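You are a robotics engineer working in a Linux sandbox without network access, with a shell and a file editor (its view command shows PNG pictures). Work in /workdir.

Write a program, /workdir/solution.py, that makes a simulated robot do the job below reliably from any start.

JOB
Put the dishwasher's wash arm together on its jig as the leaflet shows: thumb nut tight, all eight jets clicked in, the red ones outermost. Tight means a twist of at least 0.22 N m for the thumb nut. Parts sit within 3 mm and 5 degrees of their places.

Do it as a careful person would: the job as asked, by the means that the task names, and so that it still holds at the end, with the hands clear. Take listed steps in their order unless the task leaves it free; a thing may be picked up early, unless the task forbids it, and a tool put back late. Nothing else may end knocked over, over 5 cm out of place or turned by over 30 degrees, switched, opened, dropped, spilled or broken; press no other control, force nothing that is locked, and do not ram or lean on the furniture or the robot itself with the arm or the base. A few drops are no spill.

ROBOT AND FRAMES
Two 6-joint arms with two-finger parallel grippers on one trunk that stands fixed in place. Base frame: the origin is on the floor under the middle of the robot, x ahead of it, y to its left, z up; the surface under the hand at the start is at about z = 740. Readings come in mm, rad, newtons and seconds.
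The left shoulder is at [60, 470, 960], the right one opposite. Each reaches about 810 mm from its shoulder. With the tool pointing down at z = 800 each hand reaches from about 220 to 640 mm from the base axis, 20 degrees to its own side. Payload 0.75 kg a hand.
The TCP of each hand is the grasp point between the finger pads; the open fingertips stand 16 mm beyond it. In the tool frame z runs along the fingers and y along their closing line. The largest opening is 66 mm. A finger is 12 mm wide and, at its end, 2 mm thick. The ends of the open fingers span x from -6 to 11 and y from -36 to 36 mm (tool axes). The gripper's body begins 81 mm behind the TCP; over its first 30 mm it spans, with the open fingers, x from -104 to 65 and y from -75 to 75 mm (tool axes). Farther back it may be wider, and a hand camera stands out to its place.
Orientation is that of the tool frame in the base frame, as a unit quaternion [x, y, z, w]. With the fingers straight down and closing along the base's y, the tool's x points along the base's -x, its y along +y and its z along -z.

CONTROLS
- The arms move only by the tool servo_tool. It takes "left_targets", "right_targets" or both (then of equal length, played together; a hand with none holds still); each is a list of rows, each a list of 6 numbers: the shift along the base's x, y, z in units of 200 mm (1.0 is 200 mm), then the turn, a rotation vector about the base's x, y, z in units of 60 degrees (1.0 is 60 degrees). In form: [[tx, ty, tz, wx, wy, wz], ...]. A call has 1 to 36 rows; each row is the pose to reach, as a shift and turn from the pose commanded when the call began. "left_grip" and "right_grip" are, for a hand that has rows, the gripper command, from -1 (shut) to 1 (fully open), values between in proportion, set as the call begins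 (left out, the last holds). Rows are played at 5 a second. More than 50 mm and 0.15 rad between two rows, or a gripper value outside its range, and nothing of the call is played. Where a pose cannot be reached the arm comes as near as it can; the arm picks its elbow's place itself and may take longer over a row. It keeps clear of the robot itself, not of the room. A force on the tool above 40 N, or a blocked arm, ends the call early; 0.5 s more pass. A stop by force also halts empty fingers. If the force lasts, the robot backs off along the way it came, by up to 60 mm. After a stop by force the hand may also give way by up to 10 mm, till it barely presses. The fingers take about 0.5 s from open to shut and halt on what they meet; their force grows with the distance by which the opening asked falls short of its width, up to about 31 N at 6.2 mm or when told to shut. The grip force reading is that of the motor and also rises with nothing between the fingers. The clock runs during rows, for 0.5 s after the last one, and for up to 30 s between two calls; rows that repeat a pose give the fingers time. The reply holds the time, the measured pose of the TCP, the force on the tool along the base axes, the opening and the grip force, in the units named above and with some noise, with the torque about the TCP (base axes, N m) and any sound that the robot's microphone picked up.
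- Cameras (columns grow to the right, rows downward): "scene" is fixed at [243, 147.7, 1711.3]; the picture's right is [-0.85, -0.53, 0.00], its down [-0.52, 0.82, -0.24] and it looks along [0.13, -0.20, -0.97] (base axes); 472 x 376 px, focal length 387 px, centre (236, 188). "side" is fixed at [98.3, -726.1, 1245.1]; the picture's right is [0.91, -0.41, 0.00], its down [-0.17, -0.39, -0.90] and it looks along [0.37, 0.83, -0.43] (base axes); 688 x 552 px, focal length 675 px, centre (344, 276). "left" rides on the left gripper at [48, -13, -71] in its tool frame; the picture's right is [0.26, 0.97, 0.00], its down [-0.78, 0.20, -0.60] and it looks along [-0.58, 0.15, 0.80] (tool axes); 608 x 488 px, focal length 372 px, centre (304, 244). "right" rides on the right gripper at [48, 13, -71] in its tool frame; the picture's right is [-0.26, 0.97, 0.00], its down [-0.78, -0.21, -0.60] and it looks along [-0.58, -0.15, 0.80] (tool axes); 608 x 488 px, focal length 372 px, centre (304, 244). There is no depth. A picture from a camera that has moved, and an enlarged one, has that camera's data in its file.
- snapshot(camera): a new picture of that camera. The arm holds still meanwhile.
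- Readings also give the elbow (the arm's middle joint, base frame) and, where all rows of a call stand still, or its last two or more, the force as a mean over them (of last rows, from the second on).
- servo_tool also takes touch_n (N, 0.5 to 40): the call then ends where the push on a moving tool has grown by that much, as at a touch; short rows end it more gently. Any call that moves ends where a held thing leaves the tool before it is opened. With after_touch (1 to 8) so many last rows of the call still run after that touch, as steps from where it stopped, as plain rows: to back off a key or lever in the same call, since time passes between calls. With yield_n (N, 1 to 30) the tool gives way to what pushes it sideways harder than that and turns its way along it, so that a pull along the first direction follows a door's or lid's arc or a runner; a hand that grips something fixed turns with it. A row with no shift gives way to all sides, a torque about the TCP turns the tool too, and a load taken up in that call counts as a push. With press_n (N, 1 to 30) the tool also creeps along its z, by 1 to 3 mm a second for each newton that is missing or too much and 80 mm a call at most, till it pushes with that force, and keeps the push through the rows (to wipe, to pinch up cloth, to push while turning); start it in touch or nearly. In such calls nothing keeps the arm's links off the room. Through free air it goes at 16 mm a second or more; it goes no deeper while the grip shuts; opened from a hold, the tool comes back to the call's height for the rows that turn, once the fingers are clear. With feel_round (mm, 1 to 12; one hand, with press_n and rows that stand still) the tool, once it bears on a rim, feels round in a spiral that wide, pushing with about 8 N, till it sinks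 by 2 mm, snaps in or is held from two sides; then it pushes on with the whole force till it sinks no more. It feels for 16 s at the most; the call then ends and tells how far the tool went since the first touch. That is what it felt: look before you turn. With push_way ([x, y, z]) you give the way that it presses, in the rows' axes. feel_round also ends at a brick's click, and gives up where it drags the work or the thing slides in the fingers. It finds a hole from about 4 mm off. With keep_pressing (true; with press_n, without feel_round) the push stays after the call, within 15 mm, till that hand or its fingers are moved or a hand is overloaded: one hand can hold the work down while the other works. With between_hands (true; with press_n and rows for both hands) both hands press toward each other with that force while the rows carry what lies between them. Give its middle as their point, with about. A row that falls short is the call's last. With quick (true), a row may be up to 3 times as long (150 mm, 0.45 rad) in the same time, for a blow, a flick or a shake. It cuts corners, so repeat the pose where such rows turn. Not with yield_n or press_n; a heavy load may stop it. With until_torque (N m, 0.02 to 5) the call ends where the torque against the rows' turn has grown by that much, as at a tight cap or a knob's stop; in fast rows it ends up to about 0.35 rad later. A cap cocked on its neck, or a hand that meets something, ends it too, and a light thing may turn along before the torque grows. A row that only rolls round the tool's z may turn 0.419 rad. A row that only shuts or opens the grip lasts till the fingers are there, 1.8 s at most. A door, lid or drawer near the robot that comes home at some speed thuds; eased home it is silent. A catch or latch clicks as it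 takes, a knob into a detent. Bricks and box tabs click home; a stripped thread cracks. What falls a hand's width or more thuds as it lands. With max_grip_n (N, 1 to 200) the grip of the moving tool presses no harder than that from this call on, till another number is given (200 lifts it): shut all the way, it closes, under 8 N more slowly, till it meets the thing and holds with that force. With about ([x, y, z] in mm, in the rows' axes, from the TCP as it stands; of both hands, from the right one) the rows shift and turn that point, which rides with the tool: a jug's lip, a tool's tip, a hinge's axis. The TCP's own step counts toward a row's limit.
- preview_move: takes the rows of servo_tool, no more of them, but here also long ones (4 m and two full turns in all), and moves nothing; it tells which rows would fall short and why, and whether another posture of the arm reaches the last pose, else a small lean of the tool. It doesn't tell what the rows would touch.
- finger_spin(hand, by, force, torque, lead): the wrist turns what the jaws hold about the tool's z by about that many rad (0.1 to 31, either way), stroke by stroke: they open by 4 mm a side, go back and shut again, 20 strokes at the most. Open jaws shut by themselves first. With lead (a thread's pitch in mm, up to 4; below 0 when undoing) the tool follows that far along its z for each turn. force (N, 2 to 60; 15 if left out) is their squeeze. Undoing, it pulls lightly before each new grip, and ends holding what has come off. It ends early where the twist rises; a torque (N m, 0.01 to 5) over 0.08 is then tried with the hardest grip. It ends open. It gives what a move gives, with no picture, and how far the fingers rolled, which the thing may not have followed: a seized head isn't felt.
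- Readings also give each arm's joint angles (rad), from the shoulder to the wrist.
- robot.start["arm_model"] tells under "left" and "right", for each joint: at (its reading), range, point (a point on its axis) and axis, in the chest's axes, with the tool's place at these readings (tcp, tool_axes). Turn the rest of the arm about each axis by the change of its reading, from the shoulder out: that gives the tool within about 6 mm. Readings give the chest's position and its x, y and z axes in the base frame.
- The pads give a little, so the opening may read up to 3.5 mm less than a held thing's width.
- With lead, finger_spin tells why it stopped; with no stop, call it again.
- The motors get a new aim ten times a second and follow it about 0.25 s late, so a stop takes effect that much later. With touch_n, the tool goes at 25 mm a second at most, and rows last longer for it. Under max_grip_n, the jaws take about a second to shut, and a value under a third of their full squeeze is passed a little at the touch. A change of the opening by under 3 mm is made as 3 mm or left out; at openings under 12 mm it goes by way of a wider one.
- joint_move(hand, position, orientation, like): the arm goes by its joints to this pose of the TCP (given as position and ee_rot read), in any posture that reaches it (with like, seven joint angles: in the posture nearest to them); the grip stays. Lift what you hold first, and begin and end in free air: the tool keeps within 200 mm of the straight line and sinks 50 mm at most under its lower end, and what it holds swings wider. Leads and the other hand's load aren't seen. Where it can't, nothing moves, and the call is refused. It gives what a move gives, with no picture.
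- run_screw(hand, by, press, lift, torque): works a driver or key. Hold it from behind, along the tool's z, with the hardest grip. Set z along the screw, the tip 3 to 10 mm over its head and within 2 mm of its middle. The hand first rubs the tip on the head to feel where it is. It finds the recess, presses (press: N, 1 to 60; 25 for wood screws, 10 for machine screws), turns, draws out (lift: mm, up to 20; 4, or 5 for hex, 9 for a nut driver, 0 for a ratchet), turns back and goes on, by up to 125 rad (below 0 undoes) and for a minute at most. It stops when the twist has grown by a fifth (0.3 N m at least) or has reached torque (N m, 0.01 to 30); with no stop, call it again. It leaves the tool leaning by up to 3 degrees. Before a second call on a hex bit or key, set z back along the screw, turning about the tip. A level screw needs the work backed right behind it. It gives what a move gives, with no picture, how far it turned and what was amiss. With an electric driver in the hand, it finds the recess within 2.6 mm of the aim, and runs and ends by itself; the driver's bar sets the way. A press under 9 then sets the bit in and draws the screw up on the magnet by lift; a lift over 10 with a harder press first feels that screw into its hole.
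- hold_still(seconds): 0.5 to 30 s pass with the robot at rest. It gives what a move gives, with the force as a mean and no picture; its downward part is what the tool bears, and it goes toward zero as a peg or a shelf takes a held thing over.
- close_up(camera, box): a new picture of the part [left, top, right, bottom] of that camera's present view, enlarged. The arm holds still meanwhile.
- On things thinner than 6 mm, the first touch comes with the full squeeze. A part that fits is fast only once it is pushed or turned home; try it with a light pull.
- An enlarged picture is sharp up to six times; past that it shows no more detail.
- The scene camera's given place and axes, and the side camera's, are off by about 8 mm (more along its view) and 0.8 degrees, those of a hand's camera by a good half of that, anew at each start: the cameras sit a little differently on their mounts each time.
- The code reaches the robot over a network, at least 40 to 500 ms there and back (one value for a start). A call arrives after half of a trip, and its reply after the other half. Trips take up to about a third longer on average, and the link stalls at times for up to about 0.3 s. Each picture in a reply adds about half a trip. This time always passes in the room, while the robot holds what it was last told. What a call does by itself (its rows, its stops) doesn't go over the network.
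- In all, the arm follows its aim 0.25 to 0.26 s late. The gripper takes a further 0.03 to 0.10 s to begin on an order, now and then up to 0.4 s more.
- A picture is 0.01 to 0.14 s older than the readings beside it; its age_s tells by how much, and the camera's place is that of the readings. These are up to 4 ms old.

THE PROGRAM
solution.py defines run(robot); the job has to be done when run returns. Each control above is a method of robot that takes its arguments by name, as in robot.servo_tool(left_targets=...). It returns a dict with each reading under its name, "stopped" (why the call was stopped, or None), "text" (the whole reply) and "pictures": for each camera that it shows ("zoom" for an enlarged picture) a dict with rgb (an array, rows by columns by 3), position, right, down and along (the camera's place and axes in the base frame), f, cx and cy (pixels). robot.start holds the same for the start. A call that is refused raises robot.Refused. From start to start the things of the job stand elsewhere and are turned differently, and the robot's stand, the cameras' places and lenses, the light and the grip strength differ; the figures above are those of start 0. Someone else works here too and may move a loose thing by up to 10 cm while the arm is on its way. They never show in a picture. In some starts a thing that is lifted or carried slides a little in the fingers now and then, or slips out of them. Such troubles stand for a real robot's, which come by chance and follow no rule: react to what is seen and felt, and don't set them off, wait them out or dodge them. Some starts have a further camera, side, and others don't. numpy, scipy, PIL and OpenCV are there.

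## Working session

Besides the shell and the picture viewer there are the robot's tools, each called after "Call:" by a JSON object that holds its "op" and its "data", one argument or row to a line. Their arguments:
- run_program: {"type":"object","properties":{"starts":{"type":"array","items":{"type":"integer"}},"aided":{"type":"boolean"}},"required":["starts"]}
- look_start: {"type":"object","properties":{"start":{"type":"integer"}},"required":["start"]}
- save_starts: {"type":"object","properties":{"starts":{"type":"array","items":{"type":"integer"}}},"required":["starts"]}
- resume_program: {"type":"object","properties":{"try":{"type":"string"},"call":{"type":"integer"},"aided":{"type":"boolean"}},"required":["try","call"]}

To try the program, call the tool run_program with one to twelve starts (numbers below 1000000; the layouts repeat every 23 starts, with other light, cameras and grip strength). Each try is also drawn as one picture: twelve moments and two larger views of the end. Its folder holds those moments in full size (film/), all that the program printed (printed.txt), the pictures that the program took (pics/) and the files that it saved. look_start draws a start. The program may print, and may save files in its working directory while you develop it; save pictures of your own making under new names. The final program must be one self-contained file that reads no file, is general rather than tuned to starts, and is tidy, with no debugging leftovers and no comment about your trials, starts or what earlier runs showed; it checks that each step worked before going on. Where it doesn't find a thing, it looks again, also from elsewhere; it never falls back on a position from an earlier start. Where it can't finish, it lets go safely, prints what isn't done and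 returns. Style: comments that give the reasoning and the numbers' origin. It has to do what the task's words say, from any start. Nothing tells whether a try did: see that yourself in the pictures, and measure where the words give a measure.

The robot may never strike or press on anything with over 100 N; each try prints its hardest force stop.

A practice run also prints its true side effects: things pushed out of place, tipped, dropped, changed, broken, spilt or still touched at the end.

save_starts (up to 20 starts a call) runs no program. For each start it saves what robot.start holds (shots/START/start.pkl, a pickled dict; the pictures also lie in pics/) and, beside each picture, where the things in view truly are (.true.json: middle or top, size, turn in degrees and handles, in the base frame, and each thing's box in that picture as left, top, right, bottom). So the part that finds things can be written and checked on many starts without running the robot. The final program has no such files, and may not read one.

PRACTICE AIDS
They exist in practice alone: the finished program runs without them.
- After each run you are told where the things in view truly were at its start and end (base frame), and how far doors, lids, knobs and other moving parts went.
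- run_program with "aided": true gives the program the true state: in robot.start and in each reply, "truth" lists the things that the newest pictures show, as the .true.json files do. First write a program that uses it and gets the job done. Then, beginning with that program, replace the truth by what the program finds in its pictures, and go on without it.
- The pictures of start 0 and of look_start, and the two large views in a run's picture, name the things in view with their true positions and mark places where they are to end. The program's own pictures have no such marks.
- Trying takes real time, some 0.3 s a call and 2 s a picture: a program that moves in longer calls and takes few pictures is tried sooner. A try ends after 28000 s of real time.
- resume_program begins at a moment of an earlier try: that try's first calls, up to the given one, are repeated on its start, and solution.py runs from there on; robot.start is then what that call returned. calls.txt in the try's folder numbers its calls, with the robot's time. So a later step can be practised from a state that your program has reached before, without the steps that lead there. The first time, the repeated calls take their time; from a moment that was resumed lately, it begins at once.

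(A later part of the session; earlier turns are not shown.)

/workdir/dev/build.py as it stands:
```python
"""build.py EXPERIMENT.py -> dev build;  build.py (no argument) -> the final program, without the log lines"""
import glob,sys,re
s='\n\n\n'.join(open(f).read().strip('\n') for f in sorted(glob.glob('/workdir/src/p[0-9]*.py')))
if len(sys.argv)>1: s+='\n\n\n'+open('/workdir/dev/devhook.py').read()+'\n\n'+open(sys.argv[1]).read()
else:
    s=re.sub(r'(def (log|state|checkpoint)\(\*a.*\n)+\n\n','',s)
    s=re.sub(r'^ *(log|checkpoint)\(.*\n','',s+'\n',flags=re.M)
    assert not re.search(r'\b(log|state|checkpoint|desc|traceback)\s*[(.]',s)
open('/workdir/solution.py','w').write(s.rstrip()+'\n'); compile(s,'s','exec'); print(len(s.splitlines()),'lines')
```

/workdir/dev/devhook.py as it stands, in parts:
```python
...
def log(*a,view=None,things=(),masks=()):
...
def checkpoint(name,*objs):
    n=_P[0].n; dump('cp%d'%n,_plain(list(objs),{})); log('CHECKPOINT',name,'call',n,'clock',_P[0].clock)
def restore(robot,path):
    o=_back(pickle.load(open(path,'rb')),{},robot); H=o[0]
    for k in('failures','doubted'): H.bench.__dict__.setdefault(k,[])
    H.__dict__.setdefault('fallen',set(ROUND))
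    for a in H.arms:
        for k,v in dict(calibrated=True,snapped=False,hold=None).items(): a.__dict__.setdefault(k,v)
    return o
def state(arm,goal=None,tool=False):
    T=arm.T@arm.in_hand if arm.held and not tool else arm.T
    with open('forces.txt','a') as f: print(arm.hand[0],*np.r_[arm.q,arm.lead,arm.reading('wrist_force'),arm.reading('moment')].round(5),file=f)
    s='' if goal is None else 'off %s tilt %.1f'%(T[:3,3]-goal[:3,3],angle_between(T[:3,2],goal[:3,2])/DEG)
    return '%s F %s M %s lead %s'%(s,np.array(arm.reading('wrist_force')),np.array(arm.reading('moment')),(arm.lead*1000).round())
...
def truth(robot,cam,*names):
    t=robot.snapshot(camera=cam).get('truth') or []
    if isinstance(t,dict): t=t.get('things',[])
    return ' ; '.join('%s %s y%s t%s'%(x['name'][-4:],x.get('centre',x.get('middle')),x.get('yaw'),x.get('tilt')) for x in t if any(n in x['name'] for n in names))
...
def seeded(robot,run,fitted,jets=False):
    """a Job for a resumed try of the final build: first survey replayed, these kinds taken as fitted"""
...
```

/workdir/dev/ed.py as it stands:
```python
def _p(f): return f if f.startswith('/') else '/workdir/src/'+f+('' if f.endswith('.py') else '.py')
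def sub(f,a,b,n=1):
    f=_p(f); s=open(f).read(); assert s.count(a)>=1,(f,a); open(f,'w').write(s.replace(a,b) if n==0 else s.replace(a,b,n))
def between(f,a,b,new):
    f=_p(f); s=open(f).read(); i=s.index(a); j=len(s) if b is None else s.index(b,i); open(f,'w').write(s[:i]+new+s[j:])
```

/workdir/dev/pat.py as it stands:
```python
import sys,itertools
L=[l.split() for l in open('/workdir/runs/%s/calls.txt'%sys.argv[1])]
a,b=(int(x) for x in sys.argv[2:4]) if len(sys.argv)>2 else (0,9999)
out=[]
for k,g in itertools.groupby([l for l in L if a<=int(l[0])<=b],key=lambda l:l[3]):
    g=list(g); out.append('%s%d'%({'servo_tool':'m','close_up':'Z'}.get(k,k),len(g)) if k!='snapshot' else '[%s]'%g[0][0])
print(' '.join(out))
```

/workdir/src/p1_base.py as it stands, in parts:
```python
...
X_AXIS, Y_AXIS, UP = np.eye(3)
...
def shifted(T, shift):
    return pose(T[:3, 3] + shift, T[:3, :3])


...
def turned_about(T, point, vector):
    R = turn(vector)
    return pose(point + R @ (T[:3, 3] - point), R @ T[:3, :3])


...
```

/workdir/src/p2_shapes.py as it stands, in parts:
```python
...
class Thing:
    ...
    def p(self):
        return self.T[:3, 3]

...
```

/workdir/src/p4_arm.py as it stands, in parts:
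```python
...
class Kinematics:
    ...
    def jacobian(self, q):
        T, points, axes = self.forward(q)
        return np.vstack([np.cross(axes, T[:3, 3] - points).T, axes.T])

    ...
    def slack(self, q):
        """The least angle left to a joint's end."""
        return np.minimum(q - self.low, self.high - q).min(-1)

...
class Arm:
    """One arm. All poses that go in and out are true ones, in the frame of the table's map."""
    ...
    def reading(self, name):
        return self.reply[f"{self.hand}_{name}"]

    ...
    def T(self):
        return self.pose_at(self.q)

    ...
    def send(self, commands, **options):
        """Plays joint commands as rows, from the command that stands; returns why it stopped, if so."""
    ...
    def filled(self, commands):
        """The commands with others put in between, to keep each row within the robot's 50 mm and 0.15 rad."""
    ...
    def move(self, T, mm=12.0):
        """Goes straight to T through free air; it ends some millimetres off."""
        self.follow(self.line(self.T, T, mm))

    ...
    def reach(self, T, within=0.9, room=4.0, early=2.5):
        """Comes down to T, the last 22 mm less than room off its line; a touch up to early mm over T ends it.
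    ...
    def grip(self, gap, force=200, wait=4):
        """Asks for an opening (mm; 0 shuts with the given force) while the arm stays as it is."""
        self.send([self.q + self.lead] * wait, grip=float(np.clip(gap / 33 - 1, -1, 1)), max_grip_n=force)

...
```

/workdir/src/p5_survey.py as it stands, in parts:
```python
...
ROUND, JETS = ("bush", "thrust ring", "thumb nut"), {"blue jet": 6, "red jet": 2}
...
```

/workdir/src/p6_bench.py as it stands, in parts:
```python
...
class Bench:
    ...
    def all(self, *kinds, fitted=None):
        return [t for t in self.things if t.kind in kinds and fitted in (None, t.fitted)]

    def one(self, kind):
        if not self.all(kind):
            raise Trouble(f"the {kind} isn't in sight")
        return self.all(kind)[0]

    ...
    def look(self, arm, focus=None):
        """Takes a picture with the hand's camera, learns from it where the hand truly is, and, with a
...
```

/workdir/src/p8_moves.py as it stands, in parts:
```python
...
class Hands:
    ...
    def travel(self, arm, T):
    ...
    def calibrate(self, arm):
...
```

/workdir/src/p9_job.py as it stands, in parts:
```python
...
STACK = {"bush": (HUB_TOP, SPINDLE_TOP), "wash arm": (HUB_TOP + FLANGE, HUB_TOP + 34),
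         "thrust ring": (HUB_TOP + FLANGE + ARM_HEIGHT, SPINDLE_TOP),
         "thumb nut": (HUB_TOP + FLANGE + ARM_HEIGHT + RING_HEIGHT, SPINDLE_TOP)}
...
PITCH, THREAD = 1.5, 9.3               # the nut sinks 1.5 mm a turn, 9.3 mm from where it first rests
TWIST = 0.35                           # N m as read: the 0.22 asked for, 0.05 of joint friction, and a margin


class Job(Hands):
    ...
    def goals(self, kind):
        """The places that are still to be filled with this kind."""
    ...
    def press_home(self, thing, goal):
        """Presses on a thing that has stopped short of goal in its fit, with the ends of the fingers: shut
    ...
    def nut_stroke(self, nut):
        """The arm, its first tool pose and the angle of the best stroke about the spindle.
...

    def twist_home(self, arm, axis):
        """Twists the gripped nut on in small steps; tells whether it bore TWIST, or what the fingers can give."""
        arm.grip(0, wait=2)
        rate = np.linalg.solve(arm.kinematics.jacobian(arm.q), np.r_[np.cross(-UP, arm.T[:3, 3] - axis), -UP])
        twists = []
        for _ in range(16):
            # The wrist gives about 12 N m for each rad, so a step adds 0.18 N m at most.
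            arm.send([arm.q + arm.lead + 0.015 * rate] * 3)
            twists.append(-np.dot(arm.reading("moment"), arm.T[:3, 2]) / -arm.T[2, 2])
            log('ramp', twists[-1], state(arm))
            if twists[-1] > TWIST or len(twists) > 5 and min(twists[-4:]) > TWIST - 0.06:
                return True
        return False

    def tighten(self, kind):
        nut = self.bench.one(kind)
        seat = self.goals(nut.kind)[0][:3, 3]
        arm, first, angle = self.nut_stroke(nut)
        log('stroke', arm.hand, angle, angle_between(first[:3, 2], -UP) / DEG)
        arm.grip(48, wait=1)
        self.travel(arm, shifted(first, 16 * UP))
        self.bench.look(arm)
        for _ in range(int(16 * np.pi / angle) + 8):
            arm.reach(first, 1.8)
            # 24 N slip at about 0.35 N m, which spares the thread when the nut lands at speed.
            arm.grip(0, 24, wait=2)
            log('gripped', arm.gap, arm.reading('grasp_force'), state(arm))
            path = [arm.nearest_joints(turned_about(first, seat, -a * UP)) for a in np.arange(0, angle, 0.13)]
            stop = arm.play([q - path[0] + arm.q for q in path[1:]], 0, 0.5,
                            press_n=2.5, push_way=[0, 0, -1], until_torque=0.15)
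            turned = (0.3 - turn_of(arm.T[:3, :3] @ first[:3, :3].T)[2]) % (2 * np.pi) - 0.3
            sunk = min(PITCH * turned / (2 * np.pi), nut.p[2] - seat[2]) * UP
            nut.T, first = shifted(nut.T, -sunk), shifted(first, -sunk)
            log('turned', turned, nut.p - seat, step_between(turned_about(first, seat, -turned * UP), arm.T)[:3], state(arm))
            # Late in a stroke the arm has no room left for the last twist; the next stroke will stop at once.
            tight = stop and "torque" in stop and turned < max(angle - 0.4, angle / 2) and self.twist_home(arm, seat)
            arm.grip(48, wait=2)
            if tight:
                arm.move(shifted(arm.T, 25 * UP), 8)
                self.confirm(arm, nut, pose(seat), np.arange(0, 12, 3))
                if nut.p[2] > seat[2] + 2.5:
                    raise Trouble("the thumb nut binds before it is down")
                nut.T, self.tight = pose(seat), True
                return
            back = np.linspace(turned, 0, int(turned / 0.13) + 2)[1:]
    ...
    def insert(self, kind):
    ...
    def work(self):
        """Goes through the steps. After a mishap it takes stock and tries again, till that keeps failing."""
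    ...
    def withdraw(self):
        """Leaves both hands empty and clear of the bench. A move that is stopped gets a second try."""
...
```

View /workdir/dev/m.png

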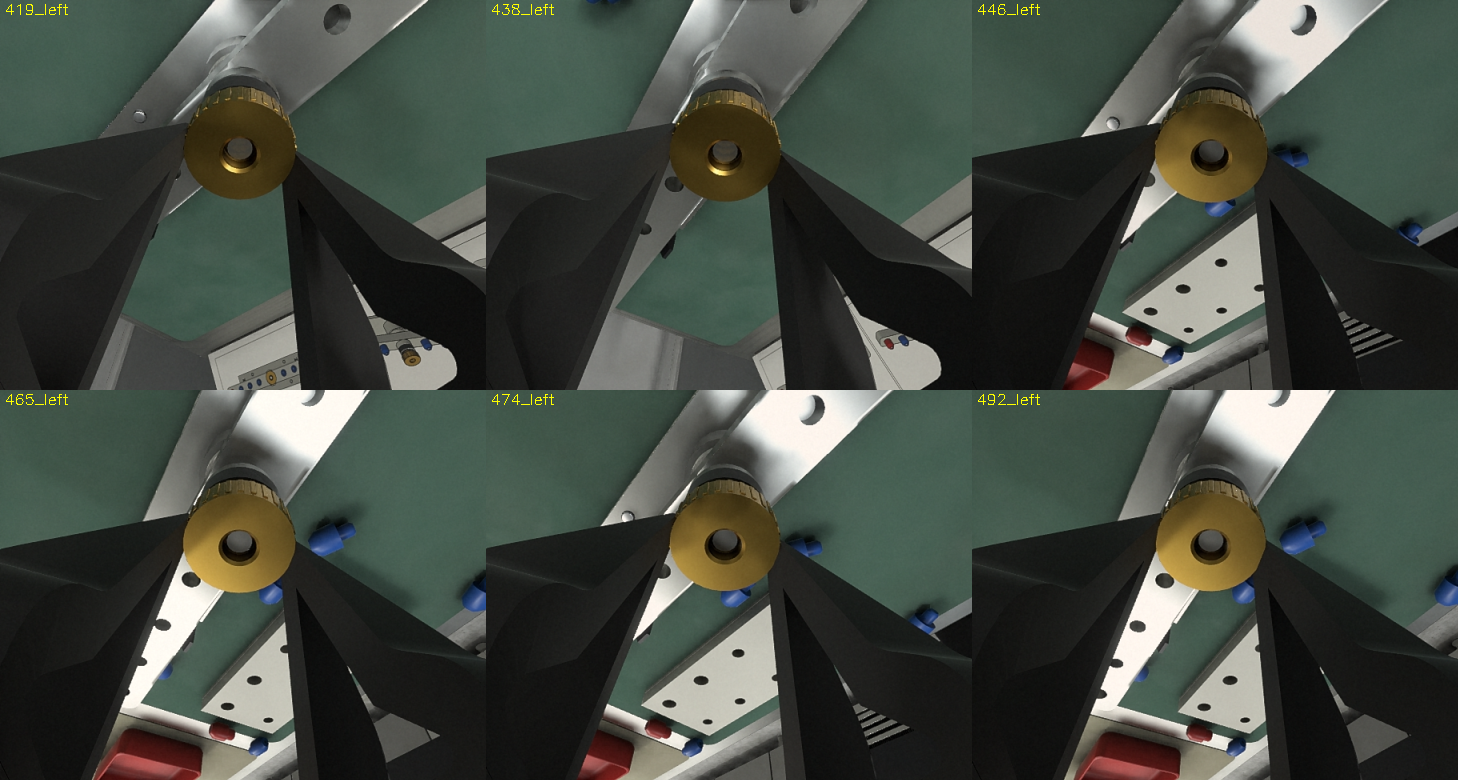

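```bash
cd /workdir && tail -12 runs/056_start14/calls.txt; cat > dev/e38.py <<'EOF'
def run(robot):
    H=restore(robot,'/workdir/runs/056_start14/cp54.pkl')[0]; b=H.bench
    for a in H.arms: a.reply=robot.start; a.parked=True; a.lead=np.zeros(6)
    nut=b.one('thumb nut'); nut.T=H.goals('thumb nut')[0]; seat=nut.p.copy()
    arm,first,angle=H.nut_stroke(nut)
    first=turned_about(first,seat,-1.0*UP)
    arm.grip(48,wait=1); H.travel(arm,shifted(first,16*UP)); b.look(arm); checkpoint('over',H)
    def yaw(): return truth(robot,arm.hand,'thumb nut')[-12:]
    def tw(): return '%.2f'%arm.reading('moment')[2]
    def rate(): return np.linalg.solve(arm.kinematics.jacobian(arm.q), np.r_[np.cross(-UP, arm.T[:3, 3] - seat), -UP])
    def take(dz=0):
        arm.grip(48,wait=2); arm.move(shifted(first,4*UP)); arm.reach(shifted(first,dz*UP),1.0); arm.grip(0,wait=3); log('TAKE',arm.gap,arm.reading('grasp_force'),tw(),yaw())
    def loosen():
        take(); r=rate(); arm.send([arm.q+arm.lead-a*r for a in (.1,.2,.3,.35)]); log('LOOSE',tw(),yaw())
    def steps(size,n,rows=1):
        r=rate(); out=[]
        for _ in range(n):
            q=arm.q[5]; arm.send([arm.q+arm.lead+size*r]*rows); out.append('%s(%d)'%(tw(),1000*(arm.q[5]-q)))
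            if arm.reading('moment')[2]>0.5: break
        log('STEPS',size,' '.join(out),yaw())
    def rest():
        out=[]
        for _ in range(4):
            q=arm.q[5]; arm.reply=b.robot.hold_still(seconds=0.5); out.append('%s(%d)'%(tw(),1000*(arm.q[5]-q)))
        log('REST',' '.join(out),yaw())
    take(); steps(.04,8); rest()
    loosen(); take(); r=rate(); arm.send([arm.q+arm.lead+a*r for a in np.arange(1,21)*.03]); log('STROKE slow',tw(),yaw()); rest()
    loosen(); take(-3); steps(.04,14); rest()
    loosen(); take(3); steps(.04,14); rest()
    arm.grip(48); log('END',yaw()); H.withdraw()
EOF
python dev/build.py dev/e38.py
```

```text
436 710.5 s servo_tool
437 711.9 s servo_tool
438 713.1 s servo_tool
439 714.4 s servo_tool
440 715.7 s servo_tool
441 717.0 s servo_tool
442 717.2 s snapshot
443 718.8 s servo_tool
444 720.5 s servo_tool
445 725.2 s servo_tool
446 729.9 s servo_tool
447 731.6 s servo_tool
2446 lines
```

Call:
{"op": "resume_program", "data": {
  "try": "056_start14",
  "call": 447,
  "aided": true
}}

```text
start 14: the program ran to its end; ended at 873 s after 120 calls; force stops 0; side effects: none; picture: runs/057_start14/film.png
truly, at the start (base frame, mm): bearing bush middle [391.0, 23.0, 758.0], turned -146.0 degrees; wash arm middle [578.0, 229.0, 755.0], turned -88.0 degrees; thrust ring middle [537.0, -56.0, 747.0], turned -127.0 degrees; thumb nut middle [368.0, -130.0, 750.0], turned -68.0 degrees; blue jet middle [408.0, 144.0, 750.0], turned -91.0 degrees; blue jet middle [308.0, -69.0, 750.0], turned -104.0 degrees; blue jet middle [291.0, 345.0, 750.0], turned 176.0 degrees; red jet middle [343.0, 337.0, 750.0], turned -178.0 degrees; blue jet middle [400.0, 95.0, 750.0], turned -120.0 degrees; blue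 jet middle [444.0, 266.0, 750.0], turned -48.0 degrees; blue jet middle [279.0, 72.0, 750.0], turned -69.0 degrees; red jet middle [500.0, 241.0, 750.0], turned 156.0 degrees; scrap tray middle [385.0, 450.0, 756.0], turned -90.0 degrees; jet drainer middle [345.0, 210.0, 749.0], turned -90.0 degrees; knurled nut middle [475.0, 595.0, 890.0], turned -90.0 degrees; spray guard middle [475.0, 595.0, 872.0], turned -90.0 degrees
truly, at the end (base frame, mm): bearing bush middle [470.0, 90.0, 788.0], turned -131.0 degrees; wash arm middle [470.0, 91.0, 793.0], turned -90.0 degrees; thrust ring middle [470.0, 90.0, 813.0], turned -97.0 degrees; thumb nut middle [470.0, 90.0, 828.0], turned -66.0 degrees; blue jet middle [408.0, 144.0, 750.0], turned -91.0 degrees; blue jet middle [308.0, -69.0, 750.0], turned -104.0 degrees; blue jet middle [291.0, 345.0, 750.0], turned 176.0 degrees; red jet middle [343.0, 337.0, 750.0], turned -178.0 degrees; blue jet middle [400.0, 95.0, 750.0], turned -120.0 degrees; blue jet middle [444.0, 266.0, 750.0], turned -48.0 degrees; blue jet middle [279.0, 72.0, 750.0], turned -69.0 degrees; jet drainer middle [345.0, 210.0, 749.0], turned -90.0 degrees
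```

```bash
cd /workdir; grep -E "CHECK|TAKE|LOOSE|STEPS|REST|STROKE|END|TEXT" runs/$(ls runs | tail -1)/log.txt | cut -c1-250
```

```text
 561  CHECKPOINT over call 58 clock 742.20
 571  TAKE 33.20 28.60 -0.02 0] y-60.0 t0
 591  STEPS 0.04 0.30(20) 0.38(32) 0.31(40) 0.25(45) 0.26(41) 0.24(47) 0.13(46) 0.15(34) 0] y-63.0 t0
 607  REST 0.10(2) 0.12(0) 0.11(0) 0.13(0) 0] y-63.0 t0
 618  TAKE 33.10 28.60 0.06 0] y-63.0 t0
 624  LOOSE -0.07 0] y-53.0 t0
 637  TAKE 33.10 29.10 0.00 0] y-52.0 t0
 650  STROKE slow 0.52 0] y-67.0 t0
 664  REST 0.46(6) 0.46(1) 0.38(2) 0.39(2) 0] y-67.0 t0
 677  TAKE 32.70 29.50 0.05 0] y-67.0 t0
 682  LOOSE -0.10 0] y-54.0 t0
 696  TAKE 33.10 29.40 0.08 0] y-54.0 t0
 730  STEPS 0.04 0.10(28) 0.17(40) 0.24(34) 0.24(42) 0.19(36) 0.13(40) 0.11(47) 0.29(27) 0.38(31) 0.40(36) 0.43(40) 0.49(36) 0.53(35) 0] y-67.0 t0
 745  REST 0.49(2) 0.44(4) 0.45(1) 0.42(2) 0] y-67.0 t0
 755  TAKE 32.70 29.10 0.05 0] y-67.0 t0
 761  LOOSE -0.08 0] y-53.0 t0
 773  TAKE 33.10 29.20 -0.02 0] y-53.0 t0
 805  STEPS 0.04 0.12(30) 0.16(40) 0.21(34) 0.21(38) 0.16(44) 0.06(46) 0.14(33) 0.27(34) 0.33(30) 0.38(40) 0.41(36) 0.51(32) 0] y-66.0 t0
 821  REST 0.46(3) 0.44(2) 0.42(4) 0.35(0) 0] y-66.0 t0
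 825  END 0] y-66.0 t0
```

```bash
cd /workdir
cat > /tmp/e.py <<'EOF'
import sys; sys.path.insert(0,'/workdir/dev')
from ed import *
between('p9_job','    def twist_home','    def tighten','''    def twist_home(self, arm, axis):
        """Twists the gripped nut on in small steps; tells whether it has borne enough.

        On the knurl the fingers hold and slip by turns, about every half radian, and the nut keeps the most
        that it has had. So the steps go on for up to LAST_TWIST; each adds some 0.07 N m while the nut follows."""
        arm.grip(0, wait=2)
        twists = [0.0, 0.0]
        while len(twists) < LAST_TWIST / 0.03 + 2 and twists[-1] < TWIST and arm.kinematics.slack(arm.q) > 0.04:
            rate = np.linalg.solve(arm.kinematics.jacobian(arm.q), np.r_[np.cross(-UP, arm.T[:3, 3] - axis), -UP])
            arm.send(arm.filled([arm.q + arm.lead + 0.03 * rate]))
            twists.append(np.dot(arm.reading("moment"), arm.T[:3, 2]) / arm.T[2, 2])
            log('ramp', twists[-1], state(arm))
        # A weak grip may stay short of the margin; two readings that bear each other out will do then.
        return twists[-1] >= TWIST or sorted(twists)[-2] > TWIST - 0.07

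''')
sub('p9_job','''TWIST = 0.35                           # N m as read: the 0.22 asked for, 0.05 of joint friction, and a margin
''','''TWIST = 0.38                           # N m as read: the 0.22 asked for, 0.05 of joint friction, and a margin
LAST_TWIST = 0.75                      # rad; the nut itself needs some 0.2 from touching down to tight
''')
sub('p9_job','''            tight = stop and "torque" in stop and turned < max(angle - 0.4, angle / 2) and self.twist_home(arm, seat)
''','''            landed = stop and "torque" in stop
            tight = landed and turned < max(angle - LAST_TWIST, 0.2) and self.twist_home(arm, seat)
''')
sub('p9_job','24 N slip at about 0.35 N m,','24 N slip by 0.45 N m,')
EOF
python /tmp/e.py; cat > dev/e39.py <<'EOF'
def run(robot):
    H=seeded(robot,'054_start20',STACK,True); b=H.bench; jig=b.one('jig').p
    for a in H.arms: a.parked=True
    H.calibrate(H.arms[1]); H.arms=H.arms[1:]; checkpoint('ready',H)
    for y in (-46,-154,-82):
        jet=min(b.all(*JETS),key=lambda t:abs(t.p[1]-jig[1]-y)); hole=jet.T.copy(); jet.fitted=False
        try: H.press_home(jet,hole)
        except Exception as e: log('TROUBLE',e,traceback.format_exc())
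        jet.T=hole; jet.fitted=True
        H.arms[0].grip(40); print(y,'snap',H.arms[0].snapped,truth(robot,'right','jet'))
    H.withdraw()
EOF
python dev/build.py dev/e39.py; grep -h " stroke " runs/04[2]*/log.txt runs/035*/log.txt | awk '{print $3,$4,$5}' | sort | uniq -c
```

```text
2430 lines
      2 left 2.18 20.00
      2 left 2.36 15.00
      2 left 2.36 20.00
      3 left 4.97 0.00
      1 right 1.31 30.00
      1 right 1.48 30.00
      3 right 1.83 25.00
      2 right 2.01 25.00
      2 right 2.53 10.00
      2 right 2.53 15.00
      1 right 2.71 15.00
      1 right 4.97 0.00
```

Call:
{"op": "resume_program", "data": {
  "try": "054_start20",
  "call": 774,
  "aided": true
}}

```text
start 20: the program ran to its end; ended at 1283 s after 98 calls; force stops 0; side effects: none; picture: runs/058_start20/film.png
truly, at the start (base frame, mm): bearing bush middle [292.0, 211.0, 758.0], turned 162.0 degrees; wash arm middle [524.0, 60.0, 755.0], turned -89.0 degrees; thrust ring middle [428.0, 131.0, 747.0], turned 99.0 degrees; thumb nut middle [459.0, -252.0, 750.0], turned 47.0 degrees; blue jet middle [393.0, -186.0, 750.0], turned 118.0 degrees; blue jet middle [418.0, 219.0, 748.0], turned -31.0 degrees; blue jet middle [344.0, -66.0, 750.0], turned 94.0 degrees; red jet middle [373.0, -254.0, 750.0], turned -11.0 degrees; blue jet middle [329.0, -140.0, 750.0], turned 121.0 degrees; blue jet middle [614.0, -60.0, 750.0], turned -75.0 degrees; blue jet middle [297.0, -278.0, 750.0], turned 121.0 degrees; red jet middle [589.0, 22.0, 750.0], turned -123.0 degrees; jet drainer middle [345.0, 60.0, 749.0], turned -90.0 degrees; scrap tray middle [385.0, 300.0, 756.0], turned -90.0 degrees; knurled nut middle [475.0, 445.0, 890.0], turned -90.0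 degrees; wash arm leaflet middle [779.0, -52.0, 873.0], turned -101.0 degrees
truly, at the end (base frame, mm): bearing bush middle [470.0, -60.0, 788.0], turned -125.0 degrees; wash arm middle [470.0, -59.0, 793.0], turned -90.0 degrees; thrust ring middle [470.0, -60.0, 813.0], turned 145.0 degrees; thumb nut middle [470.0, -60.0, 828.0], turned -18.0 degrees; blue jet middle [470.0, -13.0, 802.0], turned 168.0 degrees; blue jet middle [470.0, 59.0, 802.0], turned 10.0 degrees; blue jet middle [469.0, -105.0, 802.0], turned -90.0 degrees; red jet middle [469.0, -213.0, 802.0], turned -92.0 degrees; blue jet middle [470.0, 23.0, 802.0], turned -164.0 degrees; blue jet middle [469.0, -141.0, 802.0], turned -158.0 degrees; blue jet middle [469.0, -177.0, 802.0], turned 152.0 degrees; red jet middle [470.0, 95.0, 802.0], turned 123.0 degrees
-46 snap True  jet [470.0, -13.0, 802.0] y168.0 t0 ;  jet [470.0, 59.0, 802.0] y10.0 t0 ;  jet [469.0, -105.0, 802.0] y-90.0 t0 ;  jet [469.0, -213.0, 803.0] y-92.0 t0 ;  jet [470.0, 23.0, 802.0] y-164.0 t0 ;  jet [469.0, -141.0, 802.0] y-158.0 t0 ;  jet [469.0, -177.0, 802.0] y152.0 t0 ;  jet [470.0, 95.0, 802.0] y123.0 t0 ; iner [345.0, 60.0, 749.0] y-90.0 t0
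-154 snap True  jet [470.0, -13.0, 802.0] y168.0 t0 ;  jet [470.0, 59.0, 802.0] y10.0 t0 ;  jet [469.0, -105.0, 802.0] y-90.0 t0 ;  jet [469.0, -213.0, 802.0] y-92.0 t0 ;  jet [470.0, 23.0, 802.0] y-164.0 t0 ;  jet [469.0, -141.0, 802.0] y-158.0 t0 ;  jet [469.0, -177.0, 802.0] y152.0 t0 ;  jet [470.0, 95.0, 802.0] y123.0 t0 ; iner [345.0, 60.0, 749.0] y-90.0 t0
-82 snap False  jet [470.0, -13.0, 802.0] y168.0 t0 ;  jet [470.0, 59.0, 802.0] y10.0 t0 ;  jet [469.0, -105.0, 802.0] y-90.0 t0 ;  jet [469.0, -213.0, 802.0] y-92.0 t0 ;  jet [470.0, 23.0, 802.0] y-164.0 t0 ;  jet [469.0, -141.0, 802.0] y-158.0 t0 ;  jet [469.0, -177.0, 802.0] y152.0 t0 ;  jet [470.0, 95.0, 802.0] y123.0 t0 ; iner [345.0, 60.0, 749.0] y-90.0 t0
```

```bash
cd /workdir; grep -E "CHECK|press|eased|TEXT|in place|TROUBLE" runs/$(ls runs | tail -1)/log.txt | cut -c1-170
```

```text
1318  CHECKPOINT ready call 18 clock 1185.50
1336 #006 in place blue jet 0.85 [-0.18  1.02  0.01] 0.41
1343  press off [0.01 0.15 1.84] tilt 0.4 F [ 1.1 -0.3  2.6] M [0.05 0.06 0.1 ] lead [  9.   1.  31.  39. -22. -48.]
1345  press off [-0.01  0.23  1.65] tilt 0.4 F [-2.2 -0.8  5.8] M [-0.01 -0.01  0.02] lead [  8.   4.  31.  42. -23. -55.]
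1347  press off [-0.04  0.05  1.05] tilt 0.3 F [-1.9 -1.6 11.1] M [ 0.1  -0.1  -0.08] lead [  9.  15.  36.  25. -25. -49.]
1350  press off [ 0.19 -0.18  0.66] tilt 0.2 F [-1.9  0.6 18.5] M [0.26 0.   0.02] lead [ 11.  22.  48.  20. -36. -54.]
1352     TEXT servo_tool heard: snap
1352  press off [-0.11 -0.53 -0.16] tilt 0.2 F [ 2.9  4.3 17.5] M [ 0.28 -0.01 -0.06] lead [ 11.  36.  48.   9. -30. -58.]
1354  eased off [-0.15 -0.16  0.22] tilt 0.2 F [-1.1 -0.3  9.3] M [0.09 0.01 0.  ] lead [ 14.   8.  36.  37. -29. -57.]
1356  eased off [-0.22 -0.12  0.58] tilt 0.3 F [-4.  -1.9  5.6] M [-0.02 -0.02 -0.04] lead [ 14.  -5.  33.  51. -27. -59.]
1358  eased off [-0.9   1.42  0.8 ] tilt 0.5 F [-2.9  0.5  1.1] M [-0.06 -0.07 -0.05] lead [ 14. -13.  34.  48. -24. -50.]
1358  pressed 18.50 0.80
1366 #008 in place red jet 0.86 [-0.32  0.83 -1.14] 0.29
1375  press off [0.28 0.53 1.96] tilt 0.9 F [-2.4 -0.7  5.4] M [-0.02 -0.07 -0.07] lead [  3.  12.  22.   5. -31. -17.]
1377  press off [0.21 0.11 1.86] tilt 0.9 F [ 1.   0.6 10. ] M [ 0.16 -0.01 -0.02] lead [  5.  21.  27.  -9. -37. -11.]
1380     TEXT servo_tool heard: snap
1380  press off [-0.21 -0.25  0.54] tilt 0.4 F [-0.1  2.9 13.9] M [ 0.12 -0.11 -0.13] lead [  3.  32.  25. -23. -32. -16.]
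1382  eased off [-0.07  0.41  0.97] tilt 0.2 F [-2.1 -1.3  5.1] M [ 0.01 -0.07 -0.1 ] lead [  6.  12.  23.   2. -29. -19.]
1384  eased off [-0.1   0.47  1.07] tilt 0.1 F [-0.9 -0.3  4. ] M [ 0.03 -0.09 -0.13] lead [  6.   6.  23.   5. -27. -26.]
1387  eased off [-0.17  0.42  1.24] tilt 0.0 F [ 0.1 -0.6  1.7] M [-0.07 -0.05 -0.07] lead [  7.   1.  23.  12. -27. -20.]
1387  pressed 13.90 1.24
1406 #010 in place blue jet 0.81 [-0.04  0.3  -1.14] 0.31
1413  press off [ 1.01 -0.1   2.13] tilt 0.9 F [-0.4 -1.   4.7] M [0.   0.01 0.01] lead [  2.   8.  22.  -2. -32.  37.]
1416  press off [ 0.54 -0.01  1.64] tilt 0.7 F [-1.1 -1.1 10.9] M [-0.03 -0.11  0.08] lead [  3.  22.  19.  16. -22.  33.]
1419  press off [ 0.08 -0.67  1.56] tilt 0.3 F [-0.4 -0.8 15. ] M [-0.03 -0.21  0.03] lead [  3.  31.  27.  20. -30.  35.]
1421  press off [-0.21 -2.23  1.24] tilt 0.2 F [-0.2 -1.4 18.9] M [-0.06 -0.22  0.07] lead [  4.  45.  24.  32. -29.  36.]
1423  press off [-0.41 -2.26  1.03] tilt 0.2 F [ 0.4  0.2 26.4] M [-0.2  -0.33  0.  ] lead [  4.  55.  31.  37. -38.  33.]
1425  press off [-0.39 -2.18  0.92] tilt 0.3 F [ 0.7 -2.4 29.6] M [-0.15 -0.33  0.08] lead [  5.  65.  27.  46. -33.  35.]
1427  press off [-0.41 -2.22  0.91] tilt 0.3 F [-0.3 -2.6 28.2] M [-0.07 -0.35  0.12] lead [  4.  71.  34.  46. -41.  34.]
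1430  press off [-0.48 -2.15  0.79] tilt 0.4 F [ 2.3 -1.1 31. ] M [-0.1  -0.38  0.14] lead [  4.  81.  33.  53. -37.  36.]
1432  press off [-0.21 -2.13  0.67] tilt 0.4 F [ 0.6 -0.6 36.5] M [-0.24 -0.35 -0.14] lead [  4.  85.  38.  50. -44.  29.]
1434  eased off [ 0.17 -2.03  1.4 ] tilt 0.3 F [-4.1 -4.5 16.2] M [-0.07 -0.14  0.01] lead [  3.  37.  19.   7. -34.  38.]
1436  eased off [ 1.71 -2.22  2.14] tilt 0.4 F [-2.3 -2.2  7.5] M [-0.03 -0.02  0.  ] lead [  3.  16.  19.  -2. -27.  41.]
1438  eased off [ 2.08 -2.32  2.35] tilt 0.4 F [ 0.  -0.1  3.7] M [ 0.02 -0.03 -0.03] lead [  3.   8.  18.  -7. -22.  45.]
1439  eased off [ 2.82 -2.78  3.46] tilt 0.7 F [-2.2 -2.2  0.9] M [0.07 0.03 0.05] lead [  3.   2.  19. -12. -28.  45.]
1439  pressed 36.50 3.46
1442 #011 in place blue jet 0.83 [-0.2   0.46 -1.06] 0.11
```

```bash
cd /workdir
python dev/pat.py 054_start20 230 440; python dev/pat.py 054_start21 300 999; cat > dev/e40.py <<'EOF'
def run(robot):
    H=seeded(robot,'054_start20',STACK); b=H.bench; H.tight=True; b.one('thumb nut').T=H.goals('thumb nut')[0]
    old=Arm.send; last=[None]
    def send(s,commands,**k):
        r=old(s,commands,**k); t=s.reply.get('truth') or []
        if isinstance(t,dict): t=t.get('things',[])
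        z=sorted((x.get('centre',x.get('middle'))[1],x.get('centre',x.get('middle'))[2]) for x in t if x['name'].endswith(' jet'))
        z=[p for p in z if 795<p[1]<806]
        if z!=last[0] or s.snapped and s.T[2,3]<825: log('   Z',' '.join('%d:%d'%p for p in z),'gap',s.gap,'tcp',s.T[:3,3],'F',np.array(s.reading('wrist_force')),k.get('left_grip',k.get('grip')))
        last[0]=z; return r
    Arm.send=send
    H.work(); H.withdraw()
EOF
python dev/build.py dev/e40.py
```

```text
m1 [231] m8 [240] m1 [242] m17 [260] m6 [267] m1 [269] m7 [277] m4 [282] m11 [294] m2 [297] m73 [371] m3 [375] m1 [377] m6 [384] m2 [387] m1 [389] m22 [412] m2 [415] m18 [435] m1 [437] m3
m20 [320] m15 Z12 m4 [352] m1 [354] m8 [363] m1 [365] m13 [379] m3 [383] m111 [495] m3 [499] m1 [501] m7 [509] m3 [513] m1 [515] m23 [539] m1 [541] m7 [549] m2 [552] m10 [563] m1 [565] m11 [577] m3 [581] m24 [606] m1 [608] m11 [620] m1 [622] m14 [637] m1 [639] m10 [650] m3 [654] m28 [683] m1 [685] m10 [696] m2 [699] m13 [713] m1 [715] m6 [722] m2 [725] m22 [748] m2 [751] m19 [772] m1 [774] m7 [782] m1 [784] m14 [799] m1 [801] m6 [808] m3 [812] m1 [814] m23 [838] m1 [840] m9 [850] m2 [853] m12 [866] m1 [868] m7 [876] m3 [880] m23 [904] m1 [906] m6 [913] m3 [917] m26 [944] m1 [946] m7 [954] m3 [958] m24
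2431 lines
```

```bash
cd /workdir && ls && ls dev && wc -l src/*
```

```text
dev
pics
runs
shots
solution.py
src
src_bak10
src_bak11
src_bak12
src_bak6
src_bak7
src_bak8
src_bak9
start0
L
S
T
__pycache__
an1.py
an2.py
an3.py
an4.py
an5.py
an6.py
b1.py
b2.py
b3.py
b4.py
build.py
c1.py
c2.py
c3.py
c4.py
c4b.py
c5.py
c5b.py
c6.py
c7.py
cal1.pkl
cal1.py
cal2.py
cp.txt
d2.py
d3.py
d4.py
d5.py
d6.py
d7.py
d8.py
devhook.py
diag.py
drv.py
e1.py
e10.py
e11.py
e12.py
e13.py
e2.py
e20.py
e21.py
e22.py
e23.py
e24.py
e3.py
e30.py
e31.py
e32.py
e33.py
e34.py
e35.py
e36.py
e37.py
e38.py
e39.py
e4.py
e40.py
e5.py
e6.py
e7.py
e8.py
e9.py
ed.py
final_v1.py
fing.pkl
fing1.py
fing2.py
full.py
geo.pkl
geo1.py
geo2.py
geo3.py
h1.py
h2.py
h3.py
h4.py
h5.py
h6.py
h7.py
held.pkl
k1.py
kin.py
lib.py
lint.py
m.png
m2.png
m_right.png
m_scene.png
m_side.png
map0.pkl
map1.pkl
map10.pkl
map11.pkl
map2.pkl
map3.pkl
map4.pkl
map5.pkl
map6.pkl
map7.pkl
map8.pkl
map9.pkl
mm.py
mont.py
mt.py
pat.py
pr.py
rp.py
set
sim.out
sim.py
surv.py
t1.py
t2.py
t3.py
t4.py
t5.py
truth.py
v_034_start25.pkl
v_034_start30.pkl
v_034_start46.pkl
v_034_start52.pkl
vis0.py
w1.py
w2.py
w3.py
w4.py
w5.py
w6.py
w7.py
w8.py
w9.py
    95 src/p1_base.py
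   210 src/p2_shapes.py
   217 src/p3_vision.py
   390 src/p4_arm.py
   269 src/p5_survey.py
   198 src/p6_bench.py
   249 src/p7_plan.py
   236 src/p8_moves.py
   439 src/p9_job.py
  2303 total
```

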